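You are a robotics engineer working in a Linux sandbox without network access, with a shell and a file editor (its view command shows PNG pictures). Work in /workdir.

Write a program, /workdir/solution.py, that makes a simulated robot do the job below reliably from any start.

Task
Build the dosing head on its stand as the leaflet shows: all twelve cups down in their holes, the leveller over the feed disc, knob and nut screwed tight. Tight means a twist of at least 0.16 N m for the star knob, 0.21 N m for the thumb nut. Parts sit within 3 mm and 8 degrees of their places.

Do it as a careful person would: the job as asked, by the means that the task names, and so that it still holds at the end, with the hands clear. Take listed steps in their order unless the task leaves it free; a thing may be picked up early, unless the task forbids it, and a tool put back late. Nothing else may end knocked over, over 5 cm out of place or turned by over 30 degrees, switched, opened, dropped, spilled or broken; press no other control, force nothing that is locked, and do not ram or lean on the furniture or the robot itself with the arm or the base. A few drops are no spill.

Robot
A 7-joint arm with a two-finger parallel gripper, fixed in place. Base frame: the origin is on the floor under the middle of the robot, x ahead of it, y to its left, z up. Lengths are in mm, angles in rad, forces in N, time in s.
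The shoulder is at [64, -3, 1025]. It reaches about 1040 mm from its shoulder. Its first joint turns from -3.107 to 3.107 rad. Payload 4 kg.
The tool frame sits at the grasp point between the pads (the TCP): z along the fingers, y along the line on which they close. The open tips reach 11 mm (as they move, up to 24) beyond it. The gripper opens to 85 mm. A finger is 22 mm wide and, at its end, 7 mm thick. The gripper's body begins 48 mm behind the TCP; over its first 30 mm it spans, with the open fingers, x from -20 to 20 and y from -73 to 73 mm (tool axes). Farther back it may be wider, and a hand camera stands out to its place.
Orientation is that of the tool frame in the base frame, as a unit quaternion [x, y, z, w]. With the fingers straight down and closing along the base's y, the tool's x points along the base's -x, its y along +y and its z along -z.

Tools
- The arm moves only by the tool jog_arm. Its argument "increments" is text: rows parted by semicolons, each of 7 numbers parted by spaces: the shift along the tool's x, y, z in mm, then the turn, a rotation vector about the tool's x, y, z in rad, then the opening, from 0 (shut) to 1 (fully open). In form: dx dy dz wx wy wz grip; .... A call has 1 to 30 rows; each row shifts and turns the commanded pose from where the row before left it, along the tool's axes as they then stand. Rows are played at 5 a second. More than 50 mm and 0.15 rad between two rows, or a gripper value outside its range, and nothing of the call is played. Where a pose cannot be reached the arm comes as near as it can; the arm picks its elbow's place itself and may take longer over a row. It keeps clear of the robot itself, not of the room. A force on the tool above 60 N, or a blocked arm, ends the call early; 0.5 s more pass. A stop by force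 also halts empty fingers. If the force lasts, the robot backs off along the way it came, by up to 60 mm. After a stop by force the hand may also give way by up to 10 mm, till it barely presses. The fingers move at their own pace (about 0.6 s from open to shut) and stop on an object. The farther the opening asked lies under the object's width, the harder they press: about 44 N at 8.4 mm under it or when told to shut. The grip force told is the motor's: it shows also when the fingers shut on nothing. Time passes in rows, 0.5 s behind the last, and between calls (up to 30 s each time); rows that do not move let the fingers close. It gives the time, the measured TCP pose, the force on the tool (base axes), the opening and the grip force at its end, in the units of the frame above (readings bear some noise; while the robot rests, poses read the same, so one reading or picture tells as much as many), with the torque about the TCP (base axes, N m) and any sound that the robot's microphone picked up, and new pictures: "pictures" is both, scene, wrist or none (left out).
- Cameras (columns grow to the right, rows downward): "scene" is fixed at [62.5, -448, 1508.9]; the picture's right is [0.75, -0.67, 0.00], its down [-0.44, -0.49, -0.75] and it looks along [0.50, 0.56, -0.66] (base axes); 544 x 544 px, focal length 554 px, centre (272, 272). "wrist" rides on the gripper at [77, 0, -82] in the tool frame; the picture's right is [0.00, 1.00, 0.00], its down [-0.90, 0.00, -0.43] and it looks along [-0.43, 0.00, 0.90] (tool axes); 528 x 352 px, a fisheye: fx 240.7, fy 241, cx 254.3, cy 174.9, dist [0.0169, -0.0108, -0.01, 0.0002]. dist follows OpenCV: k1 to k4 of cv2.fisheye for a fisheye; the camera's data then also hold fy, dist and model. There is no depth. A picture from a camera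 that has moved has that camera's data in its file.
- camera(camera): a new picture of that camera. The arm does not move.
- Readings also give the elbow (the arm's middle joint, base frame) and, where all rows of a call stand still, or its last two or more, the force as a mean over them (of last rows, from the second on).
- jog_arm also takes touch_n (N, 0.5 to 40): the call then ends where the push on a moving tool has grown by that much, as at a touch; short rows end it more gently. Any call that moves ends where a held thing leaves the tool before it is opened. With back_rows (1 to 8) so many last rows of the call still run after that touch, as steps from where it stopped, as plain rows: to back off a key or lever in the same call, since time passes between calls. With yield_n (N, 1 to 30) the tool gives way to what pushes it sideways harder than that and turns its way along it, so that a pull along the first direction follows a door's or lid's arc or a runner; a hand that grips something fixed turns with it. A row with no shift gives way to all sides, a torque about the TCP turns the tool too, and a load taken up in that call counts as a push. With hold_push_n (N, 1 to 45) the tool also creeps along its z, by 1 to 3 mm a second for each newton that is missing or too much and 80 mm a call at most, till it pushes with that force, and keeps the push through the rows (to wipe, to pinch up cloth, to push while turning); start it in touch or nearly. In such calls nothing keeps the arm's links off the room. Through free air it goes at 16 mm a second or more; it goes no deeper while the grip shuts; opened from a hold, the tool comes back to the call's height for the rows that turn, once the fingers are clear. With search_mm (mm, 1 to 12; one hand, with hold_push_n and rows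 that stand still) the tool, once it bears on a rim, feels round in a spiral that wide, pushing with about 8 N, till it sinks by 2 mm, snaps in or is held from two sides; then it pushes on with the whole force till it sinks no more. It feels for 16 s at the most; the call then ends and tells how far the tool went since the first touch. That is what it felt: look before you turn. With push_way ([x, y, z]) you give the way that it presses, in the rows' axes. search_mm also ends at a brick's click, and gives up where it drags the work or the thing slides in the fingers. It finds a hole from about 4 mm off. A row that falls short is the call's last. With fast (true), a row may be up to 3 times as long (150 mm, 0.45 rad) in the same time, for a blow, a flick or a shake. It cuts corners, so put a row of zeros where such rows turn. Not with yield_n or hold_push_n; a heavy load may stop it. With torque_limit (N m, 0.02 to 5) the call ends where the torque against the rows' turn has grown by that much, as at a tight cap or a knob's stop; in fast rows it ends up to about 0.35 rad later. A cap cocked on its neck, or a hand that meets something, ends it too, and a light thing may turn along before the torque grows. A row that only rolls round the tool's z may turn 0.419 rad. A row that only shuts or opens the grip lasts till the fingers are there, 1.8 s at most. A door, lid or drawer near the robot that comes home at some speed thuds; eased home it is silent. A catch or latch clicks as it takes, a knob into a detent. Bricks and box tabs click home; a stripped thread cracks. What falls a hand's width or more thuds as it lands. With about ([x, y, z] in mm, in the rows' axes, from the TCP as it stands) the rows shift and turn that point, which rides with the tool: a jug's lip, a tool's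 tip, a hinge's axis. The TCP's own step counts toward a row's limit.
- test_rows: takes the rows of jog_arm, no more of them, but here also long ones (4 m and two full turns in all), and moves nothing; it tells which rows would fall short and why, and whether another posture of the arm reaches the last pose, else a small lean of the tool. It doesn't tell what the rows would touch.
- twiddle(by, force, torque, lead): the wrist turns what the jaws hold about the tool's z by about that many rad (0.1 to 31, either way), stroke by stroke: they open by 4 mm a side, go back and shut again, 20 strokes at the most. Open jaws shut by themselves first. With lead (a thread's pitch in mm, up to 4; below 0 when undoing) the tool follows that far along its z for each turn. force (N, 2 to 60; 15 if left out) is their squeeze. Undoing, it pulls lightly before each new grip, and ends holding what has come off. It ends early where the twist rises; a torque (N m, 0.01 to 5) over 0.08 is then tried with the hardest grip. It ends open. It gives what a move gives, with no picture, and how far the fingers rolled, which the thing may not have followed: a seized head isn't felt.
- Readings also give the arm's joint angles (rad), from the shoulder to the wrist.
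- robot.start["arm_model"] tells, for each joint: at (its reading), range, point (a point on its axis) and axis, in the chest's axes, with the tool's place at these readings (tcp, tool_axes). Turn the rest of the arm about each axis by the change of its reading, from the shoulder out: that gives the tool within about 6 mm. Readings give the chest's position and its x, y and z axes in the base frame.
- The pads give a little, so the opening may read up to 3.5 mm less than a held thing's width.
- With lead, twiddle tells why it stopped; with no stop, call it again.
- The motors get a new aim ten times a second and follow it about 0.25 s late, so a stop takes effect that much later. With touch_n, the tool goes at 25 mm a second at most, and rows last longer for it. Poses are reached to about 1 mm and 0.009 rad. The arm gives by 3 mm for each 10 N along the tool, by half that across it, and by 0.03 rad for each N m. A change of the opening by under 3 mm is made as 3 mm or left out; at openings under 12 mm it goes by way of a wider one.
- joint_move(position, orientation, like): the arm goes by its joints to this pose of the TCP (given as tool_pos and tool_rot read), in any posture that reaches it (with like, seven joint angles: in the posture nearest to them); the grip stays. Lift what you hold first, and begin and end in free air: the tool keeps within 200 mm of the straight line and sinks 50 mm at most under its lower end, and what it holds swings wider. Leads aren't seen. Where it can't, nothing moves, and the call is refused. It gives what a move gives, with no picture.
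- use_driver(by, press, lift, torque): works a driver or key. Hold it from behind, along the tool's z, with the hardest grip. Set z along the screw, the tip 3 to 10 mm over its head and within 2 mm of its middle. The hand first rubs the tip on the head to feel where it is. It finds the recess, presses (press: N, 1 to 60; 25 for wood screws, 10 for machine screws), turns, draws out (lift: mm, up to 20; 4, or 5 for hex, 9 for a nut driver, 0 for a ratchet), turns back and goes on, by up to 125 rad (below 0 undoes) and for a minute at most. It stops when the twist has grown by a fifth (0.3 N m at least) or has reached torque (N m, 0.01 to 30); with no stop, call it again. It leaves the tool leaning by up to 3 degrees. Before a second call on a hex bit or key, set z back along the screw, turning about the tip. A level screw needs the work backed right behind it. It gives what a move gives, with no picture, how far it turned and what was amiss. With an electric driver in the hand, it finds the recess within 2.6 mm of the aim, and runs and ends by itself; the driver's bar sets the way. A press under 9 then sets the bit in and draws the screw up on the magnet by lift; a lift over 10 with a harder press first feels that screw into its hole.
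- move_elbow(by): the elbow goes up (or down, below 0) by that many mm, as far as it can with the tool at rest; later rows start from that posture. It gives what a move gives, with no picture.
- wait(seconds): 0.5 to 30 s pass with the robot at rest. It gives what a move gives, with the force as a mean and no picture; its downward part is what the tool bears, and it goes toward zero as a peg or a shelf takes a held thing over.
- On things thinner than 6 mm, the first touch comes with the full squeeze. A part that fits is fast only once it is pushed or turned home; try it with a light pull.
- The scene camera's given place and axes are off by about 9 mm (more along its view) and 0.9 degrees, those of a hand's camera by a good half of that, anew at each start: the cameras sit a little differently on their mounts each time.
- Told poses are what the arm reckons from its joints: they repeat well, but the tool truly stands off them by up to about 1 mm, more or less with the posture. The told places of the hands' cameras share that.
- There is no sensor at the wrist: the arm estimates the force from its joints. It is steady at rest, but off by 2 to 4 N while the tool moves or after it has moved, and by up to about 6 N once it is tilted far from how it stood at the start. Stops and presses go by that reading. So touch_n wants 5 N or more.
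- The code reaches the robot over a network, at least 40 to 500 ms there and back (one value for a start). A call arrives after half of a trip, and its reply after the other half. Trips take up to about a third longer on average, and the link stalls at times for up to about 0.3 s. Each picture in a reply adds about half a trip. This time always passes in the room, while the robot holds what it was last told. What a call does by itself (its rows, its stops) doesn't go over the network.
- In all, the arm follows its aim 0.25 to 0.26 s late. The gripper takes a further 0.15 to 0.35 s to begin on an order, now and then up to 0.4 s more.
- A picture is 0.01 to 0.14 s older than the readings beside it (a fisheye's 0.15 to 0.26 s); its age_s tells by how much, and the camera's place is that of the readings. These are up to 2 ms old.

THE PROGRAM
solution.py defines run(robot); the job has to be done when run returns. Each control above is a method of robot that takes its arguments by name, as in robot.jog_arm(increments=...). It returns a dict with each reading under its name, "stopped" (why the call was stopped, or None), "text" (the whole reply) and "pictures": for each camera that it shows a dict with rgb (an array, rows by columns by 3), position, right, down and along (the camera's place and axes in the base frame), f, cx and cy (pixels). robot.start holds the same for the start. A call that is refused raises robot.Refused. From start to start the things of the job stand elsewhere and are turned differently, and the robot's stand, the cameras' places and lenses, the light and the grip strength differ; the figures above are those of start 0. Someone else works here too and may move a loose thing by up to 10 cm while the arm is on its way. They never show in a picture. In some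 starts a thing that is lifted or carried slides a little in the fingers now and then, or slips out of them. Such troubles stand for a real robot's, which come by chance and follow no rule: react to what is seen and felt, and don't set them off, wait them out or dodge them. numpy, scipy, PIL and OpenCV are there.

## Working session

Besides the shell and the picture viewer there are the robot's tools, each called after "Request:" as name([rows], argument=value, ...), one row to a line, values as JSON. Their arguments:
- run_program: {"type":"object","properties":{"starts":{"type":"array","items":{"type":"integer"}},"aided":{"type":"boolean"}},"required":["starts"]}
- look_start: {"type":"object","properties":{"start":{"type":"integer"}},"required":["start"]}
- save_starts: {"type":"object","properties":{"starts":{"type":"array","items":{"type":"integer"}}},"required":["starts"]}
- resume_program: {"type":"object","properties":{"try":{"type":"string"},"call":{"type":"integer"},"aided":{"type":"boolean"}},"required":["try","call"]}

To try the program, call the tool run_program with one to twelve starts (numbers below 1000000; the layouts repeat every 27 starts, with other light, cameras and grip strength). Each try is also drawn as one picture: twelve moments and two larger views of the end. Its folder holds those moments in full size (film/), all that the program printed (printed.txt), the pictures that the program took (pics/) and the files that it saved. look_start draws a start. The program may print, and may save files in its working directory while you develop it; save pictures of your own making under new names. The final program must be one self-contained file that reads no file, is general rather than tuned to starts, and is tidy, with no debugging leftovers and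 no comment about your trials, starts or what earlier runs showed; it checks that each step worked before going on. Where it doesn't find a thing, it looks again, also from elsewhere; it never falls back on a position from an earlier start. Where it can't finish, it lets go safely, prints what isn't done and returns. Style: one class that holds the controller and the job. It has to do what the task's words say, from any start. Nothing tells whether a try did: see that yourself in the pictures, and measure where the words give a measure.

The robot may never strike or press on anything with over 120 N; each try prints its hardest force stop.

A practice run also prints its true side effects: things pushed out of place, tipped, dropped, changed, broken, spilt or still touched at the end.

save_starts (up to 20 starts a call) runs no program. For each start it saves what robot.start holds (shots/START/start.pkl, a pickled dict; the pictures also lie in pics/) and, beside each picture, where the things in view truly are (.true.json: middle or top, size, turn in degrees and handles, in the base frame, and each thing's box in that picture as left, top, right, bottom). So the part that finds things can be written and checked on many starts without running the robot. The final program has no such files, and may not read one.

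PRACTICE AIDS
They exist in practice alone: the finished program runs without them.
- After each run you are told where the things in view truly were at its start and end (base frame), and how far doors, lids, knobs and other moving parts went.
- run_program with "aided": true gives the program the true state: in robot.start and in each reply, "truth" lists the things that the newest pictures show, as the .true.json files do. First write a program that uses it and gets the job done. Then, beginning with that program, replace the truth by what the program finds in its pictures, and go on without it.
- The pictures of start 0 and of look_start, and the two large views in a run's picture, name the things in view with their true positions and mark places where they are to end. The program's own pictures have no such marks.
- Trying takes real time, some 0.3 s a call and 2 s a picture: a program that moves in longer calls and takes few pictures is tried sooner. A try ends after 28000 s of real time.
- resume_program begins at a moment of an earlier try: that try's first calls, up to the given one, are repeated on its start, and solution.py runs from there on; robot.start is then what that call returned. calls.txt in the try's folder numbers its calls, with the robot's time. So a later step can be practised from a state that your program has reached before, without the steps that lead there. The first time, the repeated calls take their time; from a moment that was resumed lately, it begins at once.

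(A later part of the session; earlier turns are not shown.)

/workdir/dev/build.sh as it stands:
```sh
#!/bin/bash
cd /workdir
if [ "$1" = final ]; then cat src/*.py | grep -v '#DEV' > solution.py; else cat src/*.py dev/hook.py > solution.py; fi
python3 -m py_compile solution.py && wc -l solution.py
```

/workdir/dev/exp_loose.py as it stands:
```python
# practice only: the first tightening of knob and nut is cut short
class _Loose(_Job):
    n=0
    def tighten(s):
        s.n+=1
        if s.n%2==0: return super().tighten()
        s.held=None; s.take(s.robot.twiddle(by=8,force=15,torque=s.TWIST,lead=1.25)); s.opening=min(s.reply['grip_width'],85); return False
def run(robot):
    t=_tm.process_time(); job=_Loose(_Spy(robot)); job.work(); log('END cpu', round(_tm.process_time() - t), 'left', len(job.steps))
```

Request:
run_program(starts=[78], aided=true)

```text
start 78: the program ran to its end; ended at 1406 s after 615 calls; force stops 0; side effects: none; picture: runs/036_start78/film.png
truly, at the start (base frame, mm): thrust bush middle [416.0, 581.0, 748.0], turned 112.0 degrees; cup disc middle [496.0, 459.0, 753.0], turned 116.0 degrees; wide cup middle [373.0, 664.0, 754.0], turned 17.0 degrees; wide cup middle [274.0, 417.0, 754.0], turned 108.0 degrees; wide cup middle [464.0, 297.0, 754.0], turned 145.0 degrees; wide cup middle [327.0, 353.0, 754.0], turned 20.0 degrees; wide cup middle [165.0, 598.0, 754.0], turned 112.0 degrees; wide cup middle [226.0, 470.0, 754.0], turned 161.0 degrees; dose spacer middle [378.0, 263.0, 746.0], turned -101.0 degrees; feed disc middle [761.0, 179.0, 752.0], turned -136.0 degrees; narrow cup middle [862.0, 3.0, 763.0], turned 173.0 degrees; narrow cup middle [499.0, 118.0, 763.0], turned 152.0 degrees;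 narrow cup middle [788.0, 15.0, 763.0], turned -19.0 degrees; narrow cup middle [704.0, -46.0, 763.0], turned 64.0 degrees; narrow cup middle [535.0, 264.0, 763.0], turned -179.0 degrees; narrow cup middle [632.0, 119.0, 763.0], turned -81.0 degrees
truly, at the end (base frame, mm): cup disc middle [604.0, 336.0, 787.0], turned 135.0 degrees; wide cup middle [568.0, 299.0, 773.0], turned -142.0 degrees; wide cup middle [618.0, 287.0, 773.0], turned 35.0 degrees; feed disc middle [604.0, 336.0, 824.0], turned -106.0 degrees; narrow cup middle [654.0, 323.0, 799.0], turned 137.0 degrees; narrow cup middle [617.0, 287.0, 799.0], turned -159.0 degrees; narrow cup middle [641.0, 373.0, 799.0], turned 36.0 degrees; narrow cup middle [554.0, 350.0, 799.0], turned 110.0 degrees; narrow cup middle [591.0, 386.0, 799.0], turned -140.0 degrees; narrow cup middle [568.0, 299.0, 799.0], turned -58.0 degrees; post sleeve middle [674.0, 267.0, 811.0], turned -146.0 degrees; leaf leveller middle [654.0, 287.0, 835.0], turned -46.0 degrees; star knob middle [604.0, 336.0, 848.0], turned 105.0 degrees; thumb nut middle [673.0, 268.0, 854.0], turned -20.0 degrees
Setback: the cup disc slipped out of the fingers.
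Setback: the star knob has shifted in the fingers.
The dosing head is built.
```

```bash
cd /workdir; awk '/STEP star knob/{p=1} p' runs/036_start78/log.txt | grep -E '^(STEP|twiddle|proud|hold|SETB|END)' | cut -c1-200; dev/build.sh; cp -r src v/src_036
```

```text
STEP star knob 730.0
hold [0.16] 0.59 [ 0.02  0.07 -8.63] 0.66 [ 0.29  0.39 -9.64] [-0.06 -0.01]  0.25 
SETBACK the star knob has shifted in the fingers 
hold [0.63] 0.63 [-0.01  0.06  0.1 ] 0.68 [2.89 1.   2.12] [-0.09 -0.01]  0.2 
hold [0.62] 0.6 [ 0.    0.04 -0.15] 0.69 [4.02 1.54 2.93] [-0.1  -0.02]  0.26 
proud [0.  0.  5.  0.4] 0.69 0.49 
twiddle [604.5, 336.0, 871.0] 15.359 None
twiddle [604.2, 335.2, 869.0] 12.566 None
twiddle [604.3, 336.1, 869.4] 1.239 the twist at the wrist rose to the torque asked for
twiddle [604.4, 336.1, 869.7] 0.017 the twist at the wrist rose to the torque asked for
proud [ 0.  0. -1.  0.] 0.6 0.6 
STEP post sleeve 1039.5
hold [0.8] 0.81 [0.02 0.02 0.28] 0.85 [ 0.05  0.41 -1.03] [-0.02  0.02]  -0.53 
proud [ 0.  0. -1.  0.] 0.78 0.78 
STEP leveller 1072.1
hold [0.79] 0.84 [ 0.02  0.03 -0.73] 0.85 [-0.51  0.98  1.41] [ 0. -0.]  -0.82 
hold [0.82] 0.83 [-0.02 -0.03 -0.3 ] 0.84 [-2.83  2.59  3.33] [-0.02  0.01]  2.35 
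proud [0. 0. 1. 0.] 0.63 0.63 
STEP thumb nut 1145.9
hold [0.8] 0.8 [-0.01 -0.01  0.21] 0.86 [ 0.3  -0.03  3.76] [ 0.04 -0.03]  -0.72 
hold [0.66] 0.68 [0.01 0.02 0.37] 0.73 [2.65 1.57 3.21] [-0.05 -0.03]  0.52 
proud [0. 0. 7. 0.] 0.85 0.35 
twiddle [672.9, 267.4, 877.0] 15.708 None
twiddle [673.3, 267.5, 874.3] 13.753 the twist at the wrist rose to the torque asked for
twiddle [673.7, 267.5, 874.3] 0.017 the twist at the wrist rose to the torque asked for
proud [0. 0. 1. 0.] 0.75 0.75 
END cpu 99 left 0
1818 solution.py
```

Request:
run_program(starts=[216,217,218,219,220,221,222,223,224,225,226,227])

```text
start 216: the program ran to its end; ended at 1329 s after 508 calls; force stops 0; side effects: none; picture: runs/037_start216/film.png
truly, at the start (base frame, mm): thrust bush middle [460.0, 93.0, 748.0], turned 13.0 degrees; cup disc middle [686.0, 387.0, 753.0], turned 22.0 degrees; wide cup middle [429.0, 151.0, 754.0], turned 83.0 degrees; wide cup middle [448.0, 378.0, 754.0], turned -81.0 degrees; wide cup middle [545.0, 397.0, 754.0], turned -6.0 degrees; wide cup middle [401.0, 312.0, 754.0], turned 8.0 degrees; wide cup middle [563.0, 585.0, 754.0], turned 171.0 degrees; wide cup middle [521.0, 662.0, 754.0], turned 146.0 degrees; dose spacer middle [439.0, 466.0, 746.0], turned -22.0 degrees; feed disc middle [676.0, -32.0, 752.0], turned -110.0 degrees; narrow cup middle [530.0, 317.0, 763.0], turned -65.0 degrees; narrow cup middle [541.0, 91.0, 763.0], turned -105.0 degrees; narrow cup middle [570.0, -261.0, 763.0], turned -167.0 degrees; narrow cup middle [619.0, -196.0, 763.0], turned -84.0 degrees; narrow cup middle [800.0, -170.0, 763.0], turned 66.0 degrees; narrow cup middle [430.0, -112.0, 763.0], turned 152.0 degrees
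truly, at the end (base frame, mm): cup disc middle [665.0, 210.0, 787.0], turned -30.0 degrees; wide cup middle [692.0, 165.0, 773.0], turned 170.0 degrees; wide cup middle [638.0, 165.0, 773.0], turned 80.0 degrees; wide cup middle [612.0, 210.0, 773.0], turned 71.0 degrees; feed disc middle [665.0, 210.0, 824.0], turned -90.0 degrees; narrow cup middle [692.0, 165.0, 799.0], turned -149.0 degrees; narrow cup middle [639.0, 255.0, 799.0], turned -143.0 degrees; narrow cup middle [613.0, 210.0, 799.0], turned 170.0 degrees; narrow cup middle [639.0, 164.0, 799.0], turned -40.0 degrees; narrow cup middle [716.0, 211.0, 799.0], turned 58.0 degrees; narrow cup middle [692.0, 255.0, 799.0], turned -156.0 degrees; post sleeve middle [665.0, 113.0, 811.0], turned 142.0 degrees; leaf leveller middle [665.0, 140.0, 835.0], turned -91.0 degrees; star knob middle [665.0, 210.0, 848.0], turned -179.0 degrees; thumb nut middle [665.0, 113.0, 854.0], turned 129.0 degrees
The dosing head is built.

start 217: the program ran to its end; ended at 1129 s after 508 calls; force stops 0; side effects: none; picture: runs/037_start217/film.png
truly, at the start (base frame, mm): thrust bush middle [374.0, 365.0, 748.0], turned 171.0 degrees; cup disc middle [608.0, 515.0, 753.0], turned 51.0 degrees; wide cup middle [330.0, 521.0, 754.0], turned 117.0 degrees; wide cup middle [395.0, 299.0, 754.0], turned 62.0 degrees; wide cup middle [317.0, 592.0, 754.0], turned -7.0 degrees; wide cup middle [698.0, 296.0, 754.0], turned -129.0 degrees; wide cup middle [479.0, 660.0, 754.0], turned 159.0 degrees; wide cup middle [405.0, 672.0, 754.0], turned 62.0 degrees; dose spacer middle [318.0, 10.0, 746.0], turned -33.0 degrees; feed disc middle [556.0, -9.0, 752.0], turned -65.0 degrees; narrow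 cup middle [440.0, 192.0, 763.0], turned 55.0 degrees; narrow cup middle [421.0, 37.0, 763.0], turned -78.0 degrees; narrow cup middle [384.0, -88.0, 763.0], turned 5.0 degrees; narrow cup middle [744.0, -185.0, 763.0], turned 39.0 degrees; narrow cup middle [376.0, 115.0, 763.0], turned -90.0 degrees; narrow cup middle [574.0, -171.0, 763.0], turned -42.0 degrees
truly, at the end (base frame, mm): cup disc middle [565.0, 260.0, 787.0], turned 30.0 degrees; wide cup middle [592.0, 305.0, 773.0], turned 113.0 degrees; wide cup middle [539.0, 214.0, 773.0], turned -10.0 degrees; wide cup middle [513.0, 260.0, 773.0], turned 77.0 degrees; wide cup middle [539.0, 305.0, 773.0], turned -45.0 degrees; feed disc middle [565.0, 260.0, 824.0], turned -30.0 degrees; narrow cup middle [513.0, 260.0, 799.0], turned 34.0 degrees; narrow cup middle [540.0, 214.0, 799.0], turned -71.0 degrees; narrow cup middle [592.0, 214.0, 799.0], turned 16.0 degrees; narrow cup middle [617.0, 259.0, 799.0], turned 46.0 degrees; narrow cup middle [538.0, 305.0, 799.0], turned -22.0 degrees; narrow cup middle [591.0, 304.0, 799.0], turned 3.0 degrees; post sleeve middle [565.0, 162.0, 811.0], turned -25.0 degrees; leaf leveller middle [565.0, 190.0, 835.0], turned -90.0 degrees; star knob middle [565.0, 260.0, 848.0], turned 121.0 degrees; thumb nut middle [565.0, 163.0, 854.0], turned 62.0 degrees
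The dosing head is built.

start 218: the program ran to its end; ended at 1264 s after 506 calls; force stops 0; side effects: none; picture: runs/037_start218/film.png
truly, at the start (base frame, mm): thrust bush middle [532.0, 419.0, 748.0], turned 146.0 degrees; cup disc middle [720.0, 415.0, 753.0], turned 88.0 degrees; wide cup middle [557.0, 169.0, 754.0], turned -27.0 degrees; wide cup middle [597.0, 352.0, 754.0], turned 116.0 degrees; wide cup middle [458.0, 502.0, 754.0], turned -150.0 degrees; wide cup middle [568.0, 498.0, 754.0], turned -170.0 degrees; wide cup middle [524.0, 574.0, 754.0], turned 41.0 degrees; wide cup middle [433.0, 604.0, 754.0], turned -87.0 degrees; dose spacer middle [519.0, 252.0, 746.0], turned 40.0 degrees; feed disc middle [704.0, 3.0, 752.0], turned -9.0 degrees; narrow cup middle [493.0, -84.0, 763.0], turned 177.0 degrees; narrow cup middle [504.0, -167.0, 763.0], turned -124.0 degrees; narrow cup middle [432.0, -82.0, 763.0], turned -120.0 degrees; narrow cup middle [594.0, -167.0, 763.0], turned 141.0 degrees; narrow cup middle [553.0, -105.0, 763.0], turned -120.0 degrees; narrow cup middle [493.0, 113.0, 763.0], turned 153.0 degrees
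truly, at the end (base frame, mm): cup disc middle [665.0, 210.0, 787.0], turned 89.0 degrees; wide cup middle [692.0, 255.0, 773.0], turned 12.0 degrees; wide cup middle [639.0, 165.0, 773.0], turned -166.0 degrees; wide cup middle [613.0, 210.0, 773.0], turned 155.0 degrees; wide cup middle [640.0, 255.0, 773.0], turned -75.0 degrees; feed disc middle [665.0, 210.0, 824.0], turned 29.0 degrees; narrow cup middle [693.0, 255.0, 799.0], turned -156.0 degrees; narrow cup middle [691.0, 164.0, 799.0], turned -122.0 degrees; narrow cup middle [717.0, 209.0, 799.0], turned -51.0 degrees; narrow cup middle [639.0, 165.0, 799.0], turned -177.0 degrees; narrow cup middle [614.0, 211.0, 799.0], turned -84.0 degrees; narrow cup middle [640.0, 255.0, 799.0], turned 119.0 degrees; post sleeve middle [666.0, 113.0, 811.0], turned 79.0 degrees; leaf leveller middle [665.0, 140.0, 835.0], turned -91.0 degrees; star knob middle [665.0, 210.0, 848.0], turned 121.0 degrees; thumb nut middle [665.0, 113.0, 854.0], turned 75.0 degrees
The dosing head is built.

start 219: the program ran to its end; ended at 1248 s after 527 calls; force stops 0; side effects: none; picture: runs/037_start219/film.png
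truly, at the start (base frame, mm): thrust bush middle [411.0, 198.0, 748.0], turned 40.0 degrees; cup disc middle [431.0, 421.0, 753.0], turned -25.0 degrees; wide cup middle [199.0, 472.0, 754.0], turned 58.0 degrees; wide cup middle [211.0, 280.0, 754.0], turned -80.0 degrees; wide cup middle [327.0, 552.0, 754.0], turned 179.0 degrees; wide cup middle [348.0, 297.0, 754.0], turned 66.0 degrees; wide cup middle [495.0, 125.0, 754.0], turned -115.0 degrees; wide cup middle [265.0, 377.0, 754.0], turned -150.0 degrees; dose spacer middle [523.0, 25.0, 746.0], turned -137.0 degrees; feed disc middle [782.0, 132.0, 752.0], turned 26.0 degrees; narrow cup middle [817.0, -16.0, 763.0], turned -55.0 degrees; narrow cup middle [622.0, -104.0, 763.0], turned -1.0 degrees; narrow cup middle [688.0, -44.0, 763.0], turned -43.0 degrees; narrow cup middle [654.0, 59.0, 763.0], turned 80.0 degrees; narrow cup middle [928.0, -22.0, 763.0], turned 70.0 degrees; narrow cup middle [729.0, -115.0, 763.0], turned 161.0 degrees
truly, at the end (base frame, mm): cup disc middle [605.0, 265.0, 787.0], turned -45.0 degrees; wide cup middle [568.0, 228.0, 773.0], turned 0.0 degrees; wide cup middle [618.0, 215.0, 773.0], turned -177.0 degrees; feed disc middle [605.0, 265.0, 824.0], turned 15.0 degrees; narrow cup middle [641.0, 301.0, 799.0], turned 37.0 degrees; narrow cup middle [619.0, 215.0, 799.0], turned 114.0 degrees; narrow cup middle [555.0, 278.0, 799.0], turned -37.0 degrees; narrow cup middle [591.0, 315.0, 799.0], turned 110.0 degrees; narrow cup middle [655.0, 252.0, 799.0], turned 37.0 degrees; narrow cup middle [568.0, 228.0, 799.0], turned -163.0 degrees; post sleeve middle [673.0, 196.0, 811.0], turned -118.0 degrees; leaf leveller middle [654.0, 216.0, 835.0], turned -45.0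 degrees; star knob middle [604.0, 265.0, 848.0], turned 45.0 degrees; thumb nut middle [673.0, 197.0, 854.0], turned 58.0 degrees
The dosing head is built.

start 220: the program ran to its end; ended at 1163 s after 507 calls; force stops 0; side effects: none; picture: runs/037_start220/film.png
truly, at the start (base frame, mm): thrust bush middle [448.0, 439.0, 748.0], turned -29.0 degrees; cup disc middle [684.0, 302.0, 753.0], turned -84.0 degrees; wide cup middle [536.0, 92.0, 754.0], turned 23.0 degrees; wide cup middle [691.0, 485.0, 754.0], turned -143.0 degrees; wide cup middle [601.0, 452.0, 754.0], turned -19.0 degrees; wide cup middle [542.0, 257.0, 754.0], turned -168.0 degrees; wide cup middle [503.0, 368.0, 754.0], turned 58.0 degrees; wide cup middle [606.0, 552.0, 754.0], turned 26.0 degrees; dose spacer middle [532.0, 192.0, 746.0], turned -158.0 degrees; feed disc middle [686.0, -111.0, 752.0], turned -115.0 degrees; narrow cup middle [436.0, -119.0, 763.0], turned 94.0 degrees; narrow cup middle [515.0, -1.0, 763.0], turned -7.0 degrees; narrow cup middle [783.0, -277.0, 763.0], turned 127.0 degrees; narrow cup middle [534.0, -76.0, 763.0], turned -71.0 degrees; narrow cup middle [475.0, -354.0, 763.0], turned 9.0 degrees; narrow cup middle [537.0, -141.0, 763.0], turned 177.0 degrees
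truly, at the end (base frame, mm): cup disc middle [665.0, 110.0, 787.0], turned -91.0 degrees; wide cup middle [614.0, 110.0, 773.0], turned 137.0 degrees; wide cup middle [692.0, 154.0, 773.0], turned -134.0 degrees; wide cup middle [638.0, 65.0, 773.0], turned 147.0 degrees; wide cup middle [640.0, 155.0, 773.0], turned -96.0 degrees; feed disc middle [665.0, 110.0, 824.0], turned -91.0 degrees; narrow cup middle [641.0, 155.0, 799.0], turned 120.0 degrees; narrow cup middle [690.0, 64.0, 799.0], turned -9.0 degrees; narrow cup middle [717.0, 108.0, 799.0], turned 150.0 degrees; narrow cup middle [639.0, 65.0, 799.0], turned -27.0 degrees; narrow cup middle [692.0, 154.0, 799.0], turned 13.0 degrees; narrow cup middle [613.0, 111.0, 799.0], turned -155.0 degrees; post sleeve middle [665.0, 12.0, 811.0], turned -98.0 degrees; leaf leveller middle [665.0, 40.0, 835.0], turned -91.0 degrees; star knob middle [665.0, 110.0, 848.0], turned 120.0 degrees; thumb nut middle [665.0, 13.0, 854.0], turned 51.0 degrees
The dosing head is built.

start 221: the program ran to its end; ended at 1117 s after 509 calls; force stops 0; side effects: none; picture: runs/037_start221/film.png
truly, at the start (base frame, mm): thrust bush middle [387.0, 231.0, 748.0], turned 121.0 degrees; cup disc middle [584.0, 408.0, 753.0], turned -70.0 degrees; wide cup middle [439.0, 675.0, 754.0], turned 83.0 degrees; wide cup middle [446.0, 476.0, 754.0], turned -41.0 degrees; wide cup middle [564.0, 562.0, 754.0], turned -17.0 degrees; wide cup middle [397.0, 403.0, 754.0], turned 25.0 degrees; wide cup middle [465.0, 582.0, 754.0], turned -175.0 degrees; wide cup middle [440.0, 309.0, 754.0], turned -154.0 degrees; dose spacer middle [375.0, 97.0, 746.0], turned -126.0 degrees; feed disc middle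 [649.0, -23.0, 752.0], turned -105.0 degrees; narrow cup middle [360.0, -189.0, 763.0], turned 55.0 degrees; narrow cup middle [464.0, 52.0, 763.0], turned 65.0 degrees; narrow cup middle [446.0, -168.0, 763.0], turned -81.0 degrees; narrow cup middle [504.0, 154.0, 763.0], turned 150.0 degrees; narrow cup middle [498.0, -95.0, 763.0], turned -9.0 degrees; narrow cup middle [414.0, -12.0, 763.0], turned 127.0 degrees
truly, at the end (base frame, mm): cup disc middle [615.0, 210.0, 787.0], turned -90.0 degrees; wide cup middle [562.0, 209.0, 773.0], turned -11.0 degrees; wide cup middle [590.0, 165.0, 773.0], turned 6.0 degrees; wide cup middle [642.0, 165.0, 773.0], turned -67.0 degrees; feed disc middle [615.0, 210.0, 824.0], turned -89.0 degrees; narrow cup middle [642.0, 166.0, 799.0], turned 60.0 degrees; narrow cup middle [590.0, 165.0, 799.0], turned 67.0 degrees; narrow cup middle [667.0, 210.0, 799.0], turned -25.0 degrees; narrow cup middle [562.0, 209.0, 799.0], turned -176.0 degrees; narrow cup middle [641.0, 255.0, 799.0], turned 59.0 degrees; narrow cup middle [588.0, 255.0, 799.0], turned 157.0 degrees; post sleeve middle [616.0, 113.0, 811.0], turned -43.0 degrees; leaf leveller middle [615.0, 140.0, 835.0], turned -90.0 degrees; star knob middle [615.0, 210.0, 848.0], turned 121.0 degrees; thumb nut middle [615.0, 113.0, 854.0], turned 95.0 degrees
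The dosing head is built.

start 222: the program ran to its end; ended at 1214 s after 525 calls; force stops 0; side effects: none; picture: runs/037_start222/film.png
truly, at the start (base frame, mm): thrust bush middle [432.0, 245.0, 748.0], turned -8.0 degrees; cup disc middle [619.0, 387.0, 753.0], turned -108.0 degrees; wide cup middle [433.0, 485.0, 754.0], turned -28.0 degrees; wide cup middle [402.0, 115.0, 754.0], turned 71.0 degrees; wide cup middle [618.0, 528.0, 754.0], turned 51.0 degrees; wide cup middle [376.0, 576.0, 754.0], turned 40.0 degrees; wide cup middle [365.0, 382.0, 754.0], turned -7.0 degrees; wide cup middle [477.0, 607.0, 754.0], turned 69.0 degrees; dose spacer middle [488.0, 246.0, 746.0], turned 91.0 degrees; feed disc middle [654.0, -67.0, 752.0], turned 180.0 degrees; narrow cup middle [385.0, 32.0, 763.0], turned -13.0 degrees; narrow cup middle [412.0, -244.0, 763.0], turned 4.0 degrees; narrow cup middle [491.0, 102.0, 763.0], turned 47.0 degrees; narrow cup middle [492.0, -233.0, 763.0], turned 69.0 degrees; narrow cup middle [590.0, -233.0, 763.0], turned -138.0 degrees; narrow cup middle [525.0, -41.0, 763.0], turned -159.0 degrees
truly, at the end (base frame, mm): cup disc middle [615.0, 160.0, 787.0], turned -150.0 degrees; wide cup middle [589.0, 115.0, 773.0], turned -27.0 degrees; wide cup middle [588.0, 205.0, 773.0], turned 5.0 degrees; wide cup middle [563.0, 160.0, 773.0], turned -16.0 degrees; wide cup middle [641.0, 205.0, 773.0], turned -70.0 degrees; feed disc middle [615.0, 160.0, 824.0], turned -151.0 degrees; narrow cup middle [589.0, 206.0, 799.0], turned -49.0 degrees; narrow cup middle [640.0, 115.0, 799.0], turned -71.0 degrees; narrow cup middle [588.0, 115.0, 799.0], turned 56.0 degrees; narrow cup middle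 [563.0, 161.0, 799.0], turned 50.0 degrees; narrow cup middle [642.0, 205.0, 799.0], turned -63.0 degrees; narrow cup middle [666.0, 160.0, 799.0], turned -138.0 degrees; post sleeve middle [615.0, 63.0, 811.0], turned 150.0 degrees; leaf leveller middle [615.0, 90.0, 835.0], turned -91.0 degrees; star knob middle [615.0, 160.0, 847.0], turned 60.0 degrees; thumb nut middle [615.0, 63.0, 854.0], turned -60.0 degrees
The dosing head is built.

start 223: the program ran to its end; ended at 1212 s after 543 calls; force stops 0; side effects: none; picture: runs/037_start223/film.png
truly, at the start (base frame, mm): thrust bush middle [462.0, 506.0, 748.0], turned 103.0 degrees; cup disc middle [732.0, 292.0, 753.0], turned -96.0 degrees; wide cup middle [476.0, 385.0, 754.0], turned 170.0 degrees; wide cup middle [508.0, 160.0, 754.0], turned 73.0 degrees; wide cup middle [441.0, 257.0, 754.0], turned 172.0 degrees; wide cup middle [470.0, 79.0, 754.0], turned 0.0 degrees; wide cup middle [563.0, 485.0, 754.0], turned 18.0 degrees; wide cup middle [544.0, 403.0, 754.0], turned -93.0 degrees; dose spacer middle [549.0, -45.0, 746.0], turned -121.0 degrees; feed disc middle [701.0, -163.0, 752.0], turned -100.0 degrees; narrow cup middle [405.0, 46.0, 763.0], turned -9.0 degrees; narrow cup middle [491.0, -148.0, 763.0], turned 9.0 degrees; narrow cup middle [570.0, -115.0, 763.0], turned 39.0 degrees; narrow cup middle [476.0, -262.0, 763.0], turned 69.0 degrees; narrow cup middle [506.0, 12.0, 763.0], turned 179.0 degrees; narrow cup middle [584.0, -319.0, 763.0], turned 176.0 degrees
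truly, at the end (base frame, mm): cup disc middle [665.0, 110.0, 787.0], turned -91.0 degrees; wide cup middle [638.0, 66.0, 773.0], turned 140.0 degrees; wide cup middle [612.0, 111.0, 773.0], turned -87.0 degrees; feed disc middle [665.0, 110.0, 824.0], turned -92.0 degrees; narrow cup middle [717.0, 109.0, 799.0], turned -29.0 degrees; narrow cup middle [690.0, 64.0, 799.0], turned 41.0 degrees; narrow cup middle [692.0, 155.0, 799.0], turned 81.0 degrees; narrow cup middle [638.0, 66.0, 799.0], turned 128.0 degrees; narrow cup middle [640.0, 156.0, 799.0], turned -160.0 degrees; narrow cup middle [613.0, 111.0, 799.0], turned 159.0 degrees; post sleeve middle [665.0, 12.0, 811.0], turned -34.0 degrees; leaf leveller middle [665.0, 40.0, 835.0], turned -90.0 degrees; star knob middle [665.0, 110.0, 848.0], turned -120.0 degrees; thumb nut middle [665.0, 13.0, 854.0], turned -67.0 degrees
The dosing head is built.

start 224: the program ran to its end; ended at 2165 s after 1168 calls; force stops 0; side effects: none; picture: runs/037_start224/film.png
truly, at the start (base frame, mm): thrust bush middle [368.0, 196.0, 748.0], turned 160.0 degrees; cup disc middle [447.0, 434.0, 753.0], turned -90.0 degrees; wide cup middle [393.0, 705.0, 754.0], turned 179.0 degrees; wide cup middle [453.0, 613.0, 754.0], turned 16.0 degrees; wide cup middle [350.0, 580.0, 754.0], turned -31.0 degrees; wide cup middle [521.0, 702.0, 754.0], turned -18.0 degrees; wide cup middle [345.0, 286.0, 754.0], turned 64.0 degrees; wide cup middle [442.0, 552.0, 754.0], turned -179.0 degrees; dose spacer middle [318.0, 137.0, 746.0], turned -28.0 degrees; feed disc middle [598.0, 6.0, 752.0], turned 91.0 degrees; narrow cup middle [320.0, -80.0, 763.0], turned 143.0 degrees; narrow cup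 middle [335.0, 10.0, 763.0], turned 126.0 degrees; narrow cup middle [431.0, -138.0, 763.0], turned 62.0 degrees; narrow cup middle [637.0, -134.0, 763.0], turned -77.0 degrees; narrow cup middle [344.0, -148.0, 763.0], turned -175.0 degrees; narrow cup middle [563.0, -189.0, 763.0], turned -150.0 degrees
truly, at the end (base frame, mm): cup disc middle [565.0, 260.0, 787.0], turned -90.0 degrees; wide cup middle [539.0, 305.0, 773.0], turned 47.0 degrees; wide cup middle [591.0, 306.0, 773.0], turned -90.0 degrees; wide cup middle [513.0, 260.0, 773.0], turned -117.0 degrees; wide cup middle [540.0, 216.0, 773.0], turned -179.0 degrees; feed disc middle [565.0, 260.0, 824.0], turned 90.0 degrees; narrow cup middle [591.0, 215.0, 799.0], turned 145.0 degrees; narrow cup middle [539.0, 304.0, 799.0], turned 163.0 degrees; narrow cup middle [618.0, 261.0, 799.0], turned 96.0 degrees; narrow cup middle [592.0, 305.0, 799.0], turned -93.0 degrees; narrow cup middle [513.0, 261.0, 799.0], turned -112.0 degrees; narrow cup middle [539.0, 215.0, 799.0], turned -99.0 degrees; post sleeve middle [565.0, 163.0, 811.0], turned 88.0 degrees; leaf leveller middle [565.0, 190.0, 835.0], turned -90.0 degrees; star knob middle [565.0, 260.0, 848.0], turned 60.0 degrees; thumb nut middle [565.0, 163.0, 854.0], turned -100.0 degrees
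Setback: the star knob could not be taken.
Setback: the star knob could not be taken.
Setback: the star knob could not be taken.
Setback: the star knob could not be taken.
The dosing head is built.

start 225: the program ran to its end; ended at 1123 s after 525 calls; force stops 0; side effects: none; picture: runs/037_start225/film.png
truly, at the start (base frame, mm): thrust bush middle [651.0, 524.0, 748.0], turned -131.0 degrees; cup disc middle [693.0, 353.0, 753.0], turned -88.0 degrees; wide cup middle [507.0, 219.0, 754.0], turned 114.0 degrees; wide cup middle [552.0, 448.0, 754.0], turned 48.0 degrees; wide cup middle [422.0, 223.0, 754.0], turned -1.0 degrees; wide cup middle [431.0, 395.0, 754.0], turned -143.0 degrees; wide cup middle [435.0, 307.0, 754.0], turned -113.0 degrees; wide cup middle [527.0, 530.0, 754.0], turned 17.0 degrees; dose spacer middle [578.0, 384.0, 746.0], turned -70.0 degrees; feed disc middle [669.0, -78.0, 752.0], turned -104.0 degrees; narrow cup middle [462.0, -70.0, 763.0], turned -94.0 degrees; narrow cup middle [398.0, -172.0, 763.0], turned 70.0 degrees; narrow cup middle [522.0, -68.0, 763.0], turned -158.0 degrees; narrow cup middle [895.0, -166.0, 763.0], turned 39.0 degrees; narrow cup middle [509.0, 150.0, 763.0], turned -132.0 degrees; narrow cup middle [545.0, -275.0, 763.0], turned -69.0 degrees
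truly, at the end (base frame, mm): cup disc middle [665.0, 160.0, 787.0], turned -90.0 degrees; wide cup middle [640.0, 115.0, 773.0], turned -159.0 degrees; wide cup middle [613.0, 159.0, 773.0], turned 34.0 degrees; wide cup middle [691.0, 115.0, 773.0], turned 89.0 degrees; feed disc middle [665.0, 160.0, 824.0], turned -90.0 degrees; narrow cup middle [691.0, 114.0, 799.0], turned -99.0 degrees; narrow cup middle [716.0, 160.0, 799.0], turned 154.0 degrees; narrow cup middle [639.0, 204.0, 799.0], turned -169.0 degrees; narrow cup middle [691.0, 204.0, 799.0], turned 91.0 degrees; narrow cup middle [639.0, 115.0, 799.0], turned -116.0 degrees; narrow cup middle [612.0, 160.0, 799.0], turned -29.0 degrees; post sleeve middle [665.0, 63.0, 811.0], turned -141.0 degrees; leaf leveller middle [665.0, 90.0, 835.0], turned -90.0 degrees; star knob middle [665.0, 160.0, 848.0], turned 0.0 degrees; thumb nut middle [665.0, 63.0, 854.0], turned -150.0 degrees
The dosing head is built.

start 226: the program ran to its end; ended at 2410 s after 1231 calls; force stops 0; side effects: none; picture: runs/037_start226/film.png
truly, at the start (base frame, mm): thrust bush middle [700.0, 393.0, 748.0], turned -118.0 degrees; cup disc middle [684.0, 565.0, 753.0], turned 167.0 degrees; wide cup middle [545.0, 479.0, 754.0], turned 81.0 degrees; wide cup middle [447.0, 474.0, 754.0], turned 175.0 degrees; wide cup middle [433.0, 553.0, 754.0], turned 112.0 degrees; wide cup middle [437.0, 660.0, 754.0], turned -173.0 degrees; wide cup middle [542.0, 660.0, 754.0], turned 4.0 degrees; wide cup middle [547.0, 376.0, 754.0], turned -35.0 degrees; dose spacer middle [475.0, 419.0, 746.0], turned -11.0 degrees; feed disc middle [683.0, 12.0, 752.0], turned -83.0 degrees; narrow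 cup middle [462.0, 241.0, 763.0], turned -140.0 degrees; narrow cup middle [524.0, 88.0, 763.0], turned 166.0 degrees; narrow cup middle [614.0, -132.0, 763.0], turned 100.0 degrees; narrow cup middle [540.0, -63.0, 763.0], turned 72.0 degrees; narrow cup middle [523.0, -217.0, 763.0], turned -126.0 degrees; narrow cup middle [571.0, 202.0, 763.0], turned -27.0 degrees
truly, at the end (base frame, mm): cup disc middle [665.0, 260.0, 787.0], turned 90.0 degrees; wide cup middle [639.0, 305.0, 773.0], turned 130.0 degrees; wide cup middle [691.0, 305.0, 773.0], turned -149.0 degrees; wide cup middle [638.0, 215.0, 773.0], turned 105.0 degrees; wide cup middle [612.0, 260.0, 773.0], turned 173.0 degrees; feed disc middle [665.0, 260.0, 824.0], turned -90.0 degrees; narrow cup middle [717.0, 260.0, 799.0], turned -112.0 degrees; narrow cup middle [691.0, 215.0, 799.0], turned 133.0 degrees; narrow cup middle [612.0, 260.0, 799.0], turned 107.0 degrees; narrow cup middle [638.0, 305.0, 799.0], turned 50.0 degrees; narrow cup middle [639.0, 215.0, 799.0], turned -83.0 degrees; narrow cup middle [691.0, 306.0, 799.0], turned -24.0 degrees; post sleeve middle [665.0, 163.0, 811.0], turned 146.0 degrees; leaf leveller middle [665.0, 190.0, 835.0], turned -91.0 degrees; star knob middle [665.0, 260.0, 848.0], turned 1.0 degrees; thumb nut middle [665.0, 163.0, 854.0], turned 63.0 degrees
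Setback: the wide cup slipped out of the fingers.
Setback: the wide cup could not be taken.
Setback: the wide cup slipped out of the fingers.
Setback: the wide cup slipped out of the fingers.
The dosing head is built.

start 227: the program ran to its end; ended at 1902 s after 847 calls; force stops 0; side effects: none; picture: runs/037_start227/film.png
truly, at the start (base frame, mm): thrust bush middle [532.0, 381.0, 748.0], turned -57.0 degrees; cup disc middle [700.0, 482.0, 753.0], turned -123.0 degrees; wide cup middle [474.0, 371.0, 754.0], turned -10.0 degrees; wide cup middle [592.0, 633.0, 754.0], turned 135.0 degrees; wide cup middle [490.0, 475.0, 754.0], turned 63.0 degrees; wide cup middle [565.0, 309.0, 754.0], turned 92.0 degrees; wide cup middle [486.0, 544.0, 754.0], turned -165.0 degrees; wide cup middle [714.0, 279.0, 754.0], turned 178.0 degrees; dose spacer middle [436.0, 18.0, 746.0], turned -34.0 degrees; feed disc middle [635.0, -70.0, 752.0], turned -4.0 degrees; narrow cup middle [494.0, 245.0, 763.0], turned 20.0 degrees; narrow cup middle [472.0, -237.0, 763.0], turned -110.0 degrees; narrow cup middle [475.0, -48.0, 763.0], turned -80.0 degrees; narrow cup middle [479.0, -169.0, 763.0], turned 157.0 degrees; narrow cup middle [552.0, 180.0, 763.0], turned -13.0 degrees; narrow cup middle [625.0, -363.0, 763.0], turned -127.0 degrees
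truly, at the end (base frame, mm): cup disc middle [665.0, 160.0, 787.0], turned 150.0 degrees; wide cup middle [639.0, 115.0, 773.0], turned 8.0 degrees; wide cup middle [638.0, 205.0, 773.0], turned 3.0 degrees; wide cup middle [613.0, 160.0, 773.0], turned 173.0 degrees; feed disc middle [665.0, 160.0, 824.0], turned 29.0 degrees; narrow cup middle [691.0, 115.0, 799.0], turned 21.0 degrees; narrow cup middle [639.0, 205.0, 799.0], turned -98.0 degrees; narrow cup middle [717.0, 160.0, 799.0], turned -78.0 degrees; narrow cup middle [691.0, 205.0, 799.0], turned -168.0 degrees; narrow cup middle [638.0, 115.0, 799.0], turned -143.0 degrees; narrow cup middle [613.0, 160.0, 799.0], turned -84.0 degrees; post sleeve middle [665.0, 63.0, 811.0], turned -73.0 degrees; leaf leveller middle [665.0, 90.0, 835.0], turned -90.0 degrees; star knob middle [665.0, 160.0, 848.0], turned 61.0 degrees; thumb nut middle [665.0, 63.0, 854.0], turned 159.0 degrees
Setback: the wide cup slipped out of the fingers.
Setback: the wide cup slipped out of the fingers.
The dosing head is built.
```

```bash
cd /workdir; awk '/STEP star knob/{p=1} p' runs/037_start224/log.txt | grep -v '^  \[pic' | cut -c1-220 | head -24; echo ...; awk '/STEP star knob/{p=1} p' runs/037_start224/log.txt | grep -v '^  \[pic' | grep -B8 -m1 '^grasp' | cut -c1-220; grep -m1 -o "('star knob[^)]*)" runs/037_start224/log.txt
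```

```text
STEP star knob 599.8
plan star knob 10.1 (0.0, 39, 8)
seen [('thumb nut', [413.3, 124.6], 0.62), ('star knob', [449.2, 262.9], 0.47), ('post sleeve', [325.8, 400.8], 0.44)]
sure star knob 0.18
forget star knob [450. 263.]
seen [('thumb nut', [413.2, 125.1], 0.64), ('post sleeve', [325.3, 400.9], 0.59), ('star knob', [449.0, 263.3], 0.44)]
plan star knob 10.1 (0.0, 39, 8)
seen [('thumb nut', [413.2, 124.8], 0.65), ('star knob', [449.2, 263.2], 0.47)]
sure star knob 0.18
forget star knob [450. 263.]
seen [('thumb nut', [413.4, 125.2], 0.64), ('post sleeve', [325.9, 400.6], 0.6), ('star knob', [449.4, 263.0], 0.45)]
plan star knob 10.1 (0.0, 39, 8)
seen [('thumb nut', [413.1, 125.0], 0.61), ('star knob', [448.7, 263.4], 0.46)]
sure star knob 0.2
forget star knob [449. 263.]
seen [('post sleeve', [325.9, 400.6], 0.65), ('thumb nut', [413.5, 125.1], 0.62), ('star knob', [449.3, 263.2], 0.43)]
plan star knob 10.1 (0.0, 39, 8)
seen [('thumb nut', [413.6, 124.7], 0.66), ('star knob', [449.3, 263.0], 0.46)]
sure star knob 0.23
forget star knob [451. 263.]
seen [('thumb nut', [413.2, 125.0], 0.63), ('post sleeve', [325.2, 400.8], 0.56), ('star knob', [449.3, 262.9], 0.47)]
plan star knob 10.1 (0.0, 39, 8)
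seen [('thumb nut', [413.1, 124.7], 0.63), ('star knob', [448.9, 263.5], 0.44)]
sure star knob 0.24
...
plan star knob 10.1 (0.0, 39, 8)
seen [('thumb nut', [413.1, 124.7], 0.61), ('star knob', [449.0, 263.2], 0.45)]
sure star knob 0.19
forget star knob [450. 264.]
seen [('post sleeve', [325.8, 400.8], 0.64), ('thumb nut', [413.5, 125.0], 0.62), ('star knob', [449.4, 263.1], 0.47)]
plan star knob 10.1 (0.0, 39, 8)
seen [('thumb nut', [413.0, 124.9], 0.63), ('star knob', [448.9, 263.1], 0.47)]
sure star knob 0.31
grasp [ 0.25 -0.21 22.8 ] [ 0.34 -0.07 22.8 ] [0.03] 38.0
('star knob', [448.1, 263.0], 0.43)
```

```bash
cd /workdir && awk '/SETBACK/{p=1} p' runs/037_start226/log.txt | grep -v '^  \[pic' | grep -v '^route' | cut -c1-200 | awk '/could not be/{print; c=1} c==0{print} c>0&&c<12{c++; print}' | cut -c1-180 | head -70
```

```text
SETBACK the wide cup slipped out of the fingers 
suspects 24 [('toppled wide cup', [560.0, 631.0, 740.0], 0.59, (0.48, 0.01, 0.53)), ('toppled wide cup', [528.0, 642.0, 740.0], 0.2, (0.15, 0.0, 0.22)), ('toppled wide cup', [505.0
plan toppled wide cup 100.0 None
plan toppled wide cup 27.0 (0.48, 27.5, 9.5)
seen []
sure toppled wide cup 0.4
grasp [-4.22 -0.04 23.46] [-4.5  0.2 23.3] [0.31] 28.0
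release [638.  538.4 740. ] 0.0 0.0
hold [0.13] 0.22 [ 0.    0.   -6.49] 0.46 [  0.36   0.8  -11.24] [0.26 0.13]  0.47 
suspects 24 [('toppled wide cup', [644.0, 545.0, 740.0], 0.66, (0.43, 0.02, 0.55)), ('toppled wide cup', [620.0, 521.0, 740.0], 0.19, (0.17, 0.0, 0.19)), ('toppled wide cup', [602.
plan toppled wide cup 100.0 None
plan toppled wide cup 27.1 (0.48, 27.5, 9.5)
seen []
sure toppled wide cup 0.59
grasp [-4.91 -0.73 23.85] [-5.13  0.14 23.73] [0.76] 28.0
release [638.  538.4 740. ] 0.0 0.0
hold [0.9] 0.93 [ 0.05  0.01 -0.94] 0.9 [-3.7  -2.41  2.89] [0.26 0.13]  0.47 
suspects 24 [('toppled wide cup', [638.0, 538.0, 740.0], 0.69, (0.49, 0.02, 0.58)), ('toppled wide cup', [613.0, 514.0, 740.0], 0.23, (0.2, 0.0, 0.23)), ('toppled wide cup', [666.0
plan toppled wide cup 100.0 None
plan toppled wide cup 26.8 (0.39, 27.5, 9.5)
seen [('wide cup', [543.6, 479.0], 0.77)]
sure toppled wide cup 0.55
grasp [-3.75  0.05 24.36] [-3.66  0.18 24.4 ] [0.69] 28.0
release [638.  538.4 740. ] 0.0 0.0
hold [0.85] 0.84 [ 0.05  0.02 -0.71] 0.91 [-2.03 -2.82  1.88] [0.17 0.17]  0.77 
suspects 24 [('toppled wide cup', [641.0, 542.0, 740.0], 0.73, (0.44, 0.01, 0.64)), ('toppled wide cup', [616.0, 520.0, 740.0], 0.19, (0.17, 0.0, 0.17))] 
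plan toppled wide cup 100.0 None
plan toppled wide cup 26.8 (0.39, 27.5, 9.5)
seen [('wide cup', [544.0, 479.5], 0.73)]
sure toppled wide cup 0.57
grasp [-4.2   0.34 24.17] [-4.77  0.01 23.93] [0.63] 27.5
release [638.  538.4 740. ] 0.0 0.0
hold [0.94] 0.94 [ 0.05  0.03 -1.09] 0.95 [ 0.98  0.92 -0.68] [-0.04 -0.05]  0.75 
suspects 24 [('toppled wide cup', [635.0, 539.0, 740.0], 0.74, (0.46, 0.02, 0.64)), ('toppled wide cup', [613.0, 513.0, 740.0], 0.21, (0.19, 0.0, 0.2)), ('toppled wide cup', [655.0
plan toppled wide cup 100.0 None
plan toppled wide cup 26.8 (0.39, 27.5, 9.5)
seen [('wide cup', [543.9, 479.6], 0.79)]
sure toppled wide cup 0.56
grasp [-4.15  0.23 24.39] [-4.34  0.46 24.31] [0.68] 28.0
release [638.  538.4 740. ] 0.0 0.0
hold [0.84] 0.85 [ 0.04  0.02 -1.02] 0.9 [-2.8  -3.52  1.92] [0.21 0.2 ]  0.77 
suspects 24 [('toppled wide cup', [639.0, 539.0, 740.0], 0.69, (0.4, 0.01, 0.59)), ('toppled wide cup', [614.0, 516.0, 740.0], 0.23, (0.19, 0.0, 0.22))] 
plan toppled wide cup 100.0 None
plan toppled wide cup 26.8 (0.39, 27.5, 9.5)
seen [('wide cup', [544.1, 479.7], 0.76)]
sure toppled wide cup 0.6
grasp [-3.51 -0.2  23.61] [-3.78  0.3  23.5 ] [0.61] 27.5
release [638.  538.4 740. ] 0.0 0.0
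hold [0.95] 0.95 [ 0.02  0.01 -0.1 ] 0.93 [-2.52 -2.49  2.7 ] [0.17 0.17]  0.76 
suspects 24 [('toppled wide cup', [637.0, 540.0, 740.0], 0.69, (0.45, 0.02, 0.6)), ('toppled wide cup', [614.0, 515.0, 740.0], 0.22, (0.17, 0.0, 0.22))] 
plan toppled wide cup 100.0 None
plan toppled wide cup 26.8 (0.39, 27.5, 9.5)
seen [('wide cup', [543.8, 479.3], 0.78)]
sure toppled wide cup 0.59
grasp [-3.39 -0.35 24.48] [-3.88  0.33 24.27] [0.6] 28.0
release [638.  538.4 740. ] 0.0 0.0
hold [0.87] 0.89 [ 0.03  0.02 -1.02] 0.94 [ 1.31  0.54 -0.51] [-0.04 -0.04]  0.76 
suspects 24 [('toppled wide cup', [638.0, 539.0, 740.0], 0.71, (0.46, 0.02, 0.62)), ('toppled wide cup', [615.0, 514.0, 740.0], 0.2, (0.18, 0.0, 0.21))] 
plan toppled wide cup 100.0 None
plan toppled wide cup 26.8 (0.39, 27.5, 9.5)
seen [('wide cup', [543.9, 479.4], 0.74)]
sure toppled wide cup 0.59
grasp [-4.64  0.57 24.52] [-4.51  0.28 24.57] [0.67] 28.0
release [638.  538.4 740. ] 0.0 0.0
hold [0.84] 0.83 [ 0.03  0.02 -0.68] 0.86 [-2.97 -3.46  2.1 ] [0.21 0.21]  0.77 
suspects 24 [('toppled wide cup', [639.0, 539.0, 740.0], 0.68, (0.42, 0.0, 0.57)), ('toppled wide cup', [614.0, 516.0, 740.0], 0.22, (0.18, 0.0, 0.21))] 
plan toppled wide cup 100.0 None
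plan toppled wide cup 26.8 (0.39, 27.5, 9.5)
seen [('wide cup', [543.6, 478.8], 0.76)]
sure toppled wide cup 0.58
```

```bash
cd /workdir && cat dev/off.py dev/lib.py; awk '/STEP star knob/{p=1} p' runs/037_start224/log.txt | head -12 | cut -c1-100;  awk '/STEP star knob/{p=1} p' runs/037_start224/log.txt | grep -B3 -A14 -m1 '^grasp' | cut -c1-160
```

```text
exec(open('/workdir/dev/lib.py').read())
class Fake:
    Refused=Exception
    def __init__(s,n): s.start=pickle.load(open(f'/workdir/shots/{n}/start.pkl','rb'))
def job_for(n):
    return DosingHeadJob(Fake(n))
import sys,glob,pickle,json,time
exec(''.join(open(f).read() for f in sorted(glob.glob('/workdir/src/*.py'))))
def V(f,mount=np.eye(4)):
    r=pickle.load(open(f,'rb')); v=make_view(r,mount); v.reply=r; v.name=f.split('/')[-1][:-4]; return v
def save(f,rgb): cv2.imwrite(f,np.ascontiguousarray(np.clip(rgb,0,255).astype(np.uint8)[:,:,::-1]))
def tile(ims,cols):
    ims=list(ims)
    while len(ims)%cols: ims.append(ims[0]*0)
    return np.vstack([np.hstack(ims[i:i+cols]) for i in range(0,len(ims),cols)])
def over(v,kind,pose,size=380,pad=10,txt=None):
    e=outline(kind,pose,v.camera[:3,3]); uv=project(v,apply(pose,e[:,:3])); m=(uv.min(0)+uv.max(0))/2; h=(uv.max(0)-uv.min(0)).max()/2+pad; sc=size/(2*h)
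    im=cv2.warpAffine(np.clip(v.image,0,255).astype(np.uint8),np.array([[sc,0,size/2-m[0]*sc],[0,sc,size/2-m[1]*sc]]),(size,size),flags=cv2.INTER_CUBIC)
    ok=sample(v.clear,uv)>.99
    for u,o in zip((uv-m)*sc+size/2,ok): cv2.circle(im,(int(u[0]*16),int(u[1]*16)),18,(255,0,255) if o else (0,255,255),-1,cv2.LINE_AA,4)
    cv2.putText(im,txt or getattr(v,'name',''),(4,16),0,.5,(255,255,0),1); return im
np.set_printoptions(suppress=True,precision=2,linewidth=220)
def log(*a): print(*a)
def truth_of(*a): return ''
def replies(d):
    L=[]; f=open(d+'/replies.pkl','rb')
    while True:
        try: L.append(pickle.load(f))
        except EOFError: return L
def P(d,n,mount=np.eye(4),L=None):
    r=[r for r in (L or replies(d)) if r.get('pic')==n][0]
    r['pictures']['wrist']['rgb']=cv2.imread(sorted(glob.glob(d+'/pics/*_wrist.png'),key=lambda f:int(f.split('/')[-1].split('_')[0]))[n])[:,:,::-1].copy(); v=make_view(r,mount); v.reply=r; v.name=str(n); return v

def state(d):
    return pickle.load(open(d+'/state.pkl','rb'))
def picks(d):
    """(kind name, [pic far, pic close, pic grasp]) from a run's log"""
    out=[]; pics=[]; name=None
    for l in open(d+'/log.txt'):
        if l.startswith('STEP'): name=' '.join(l.split()[1:-1])
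        if l.startswith('  [pic'): pics.append(int(l.split()[1]))
        if l.startswith('grasp'): out.append((name,pics[-3:]))
    return out
KINDS={k.name:k for k,_ in COUNTS}
STEP star knob 599.8
plan star knob 10.1 (0.0, 39, 8)
  [pic 97 call 405]
seen [('thumb nut', [413.3, 124.6], 0.62), ('star knob', [449.2, 262.9], 0.47), ('post sleeve', [325
  [pic 98 call 408]
sure star knob 0.18
forget star knob [450. 263.]
  [pic 99 call 412]
seen [('thumb nut', [413.2, 125.1], 0.64), ('post sleeve', [325.3, 400.9], 0.59), ('star knob', [449
plan star knob 10.1 (0.0, 39, 8)
  [pic 100 call 415]
seen [('thumb nut', [413.2, 124.8], 0.65), ('star knob', [449.2, 263.2], 0.47)]
  [pic 299 call 1078]
sure star knob 0.31
  [pic 300 call 1081]
grasp [ 0.25 -0.21 22.8 ] [ 0.34 -0.07 22.8 ] [0.03] 38.0
release [565.  260.3 836. ] 0.0 0.0
route 0.4 [106. 108. 132. 132. 132.]
  [pic 301 call 1086]
hold [0.65] 0.62 [ 0.01  0.03 -0.42] 0.69 [ 1.18  1.1  -0.03] [-0.06 -0.05]  0.52 
entry [ 0.08 -0.61 20.68]
lowered 7.8 0.0
twiddle [564.7, 259.2, 872.4] 15.882 None
twiddle [565.0, 260.2, 870.3] 12.566 None
twiddle [564.7, 259.8, 869.7] 8.744 the twist at the wrist rose to the torque asked for
twiddle [564.7, 259.9, 870.1] 0.017 the twist at the wrist rose to the torque asked for
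  [pic 302 call 1097]
proud [0. 0. 0. 0.] 0.56 0.56 
STEP post sleeve 1882.5
plan post sleeve 5.3 (0.0, 22, 12)
```

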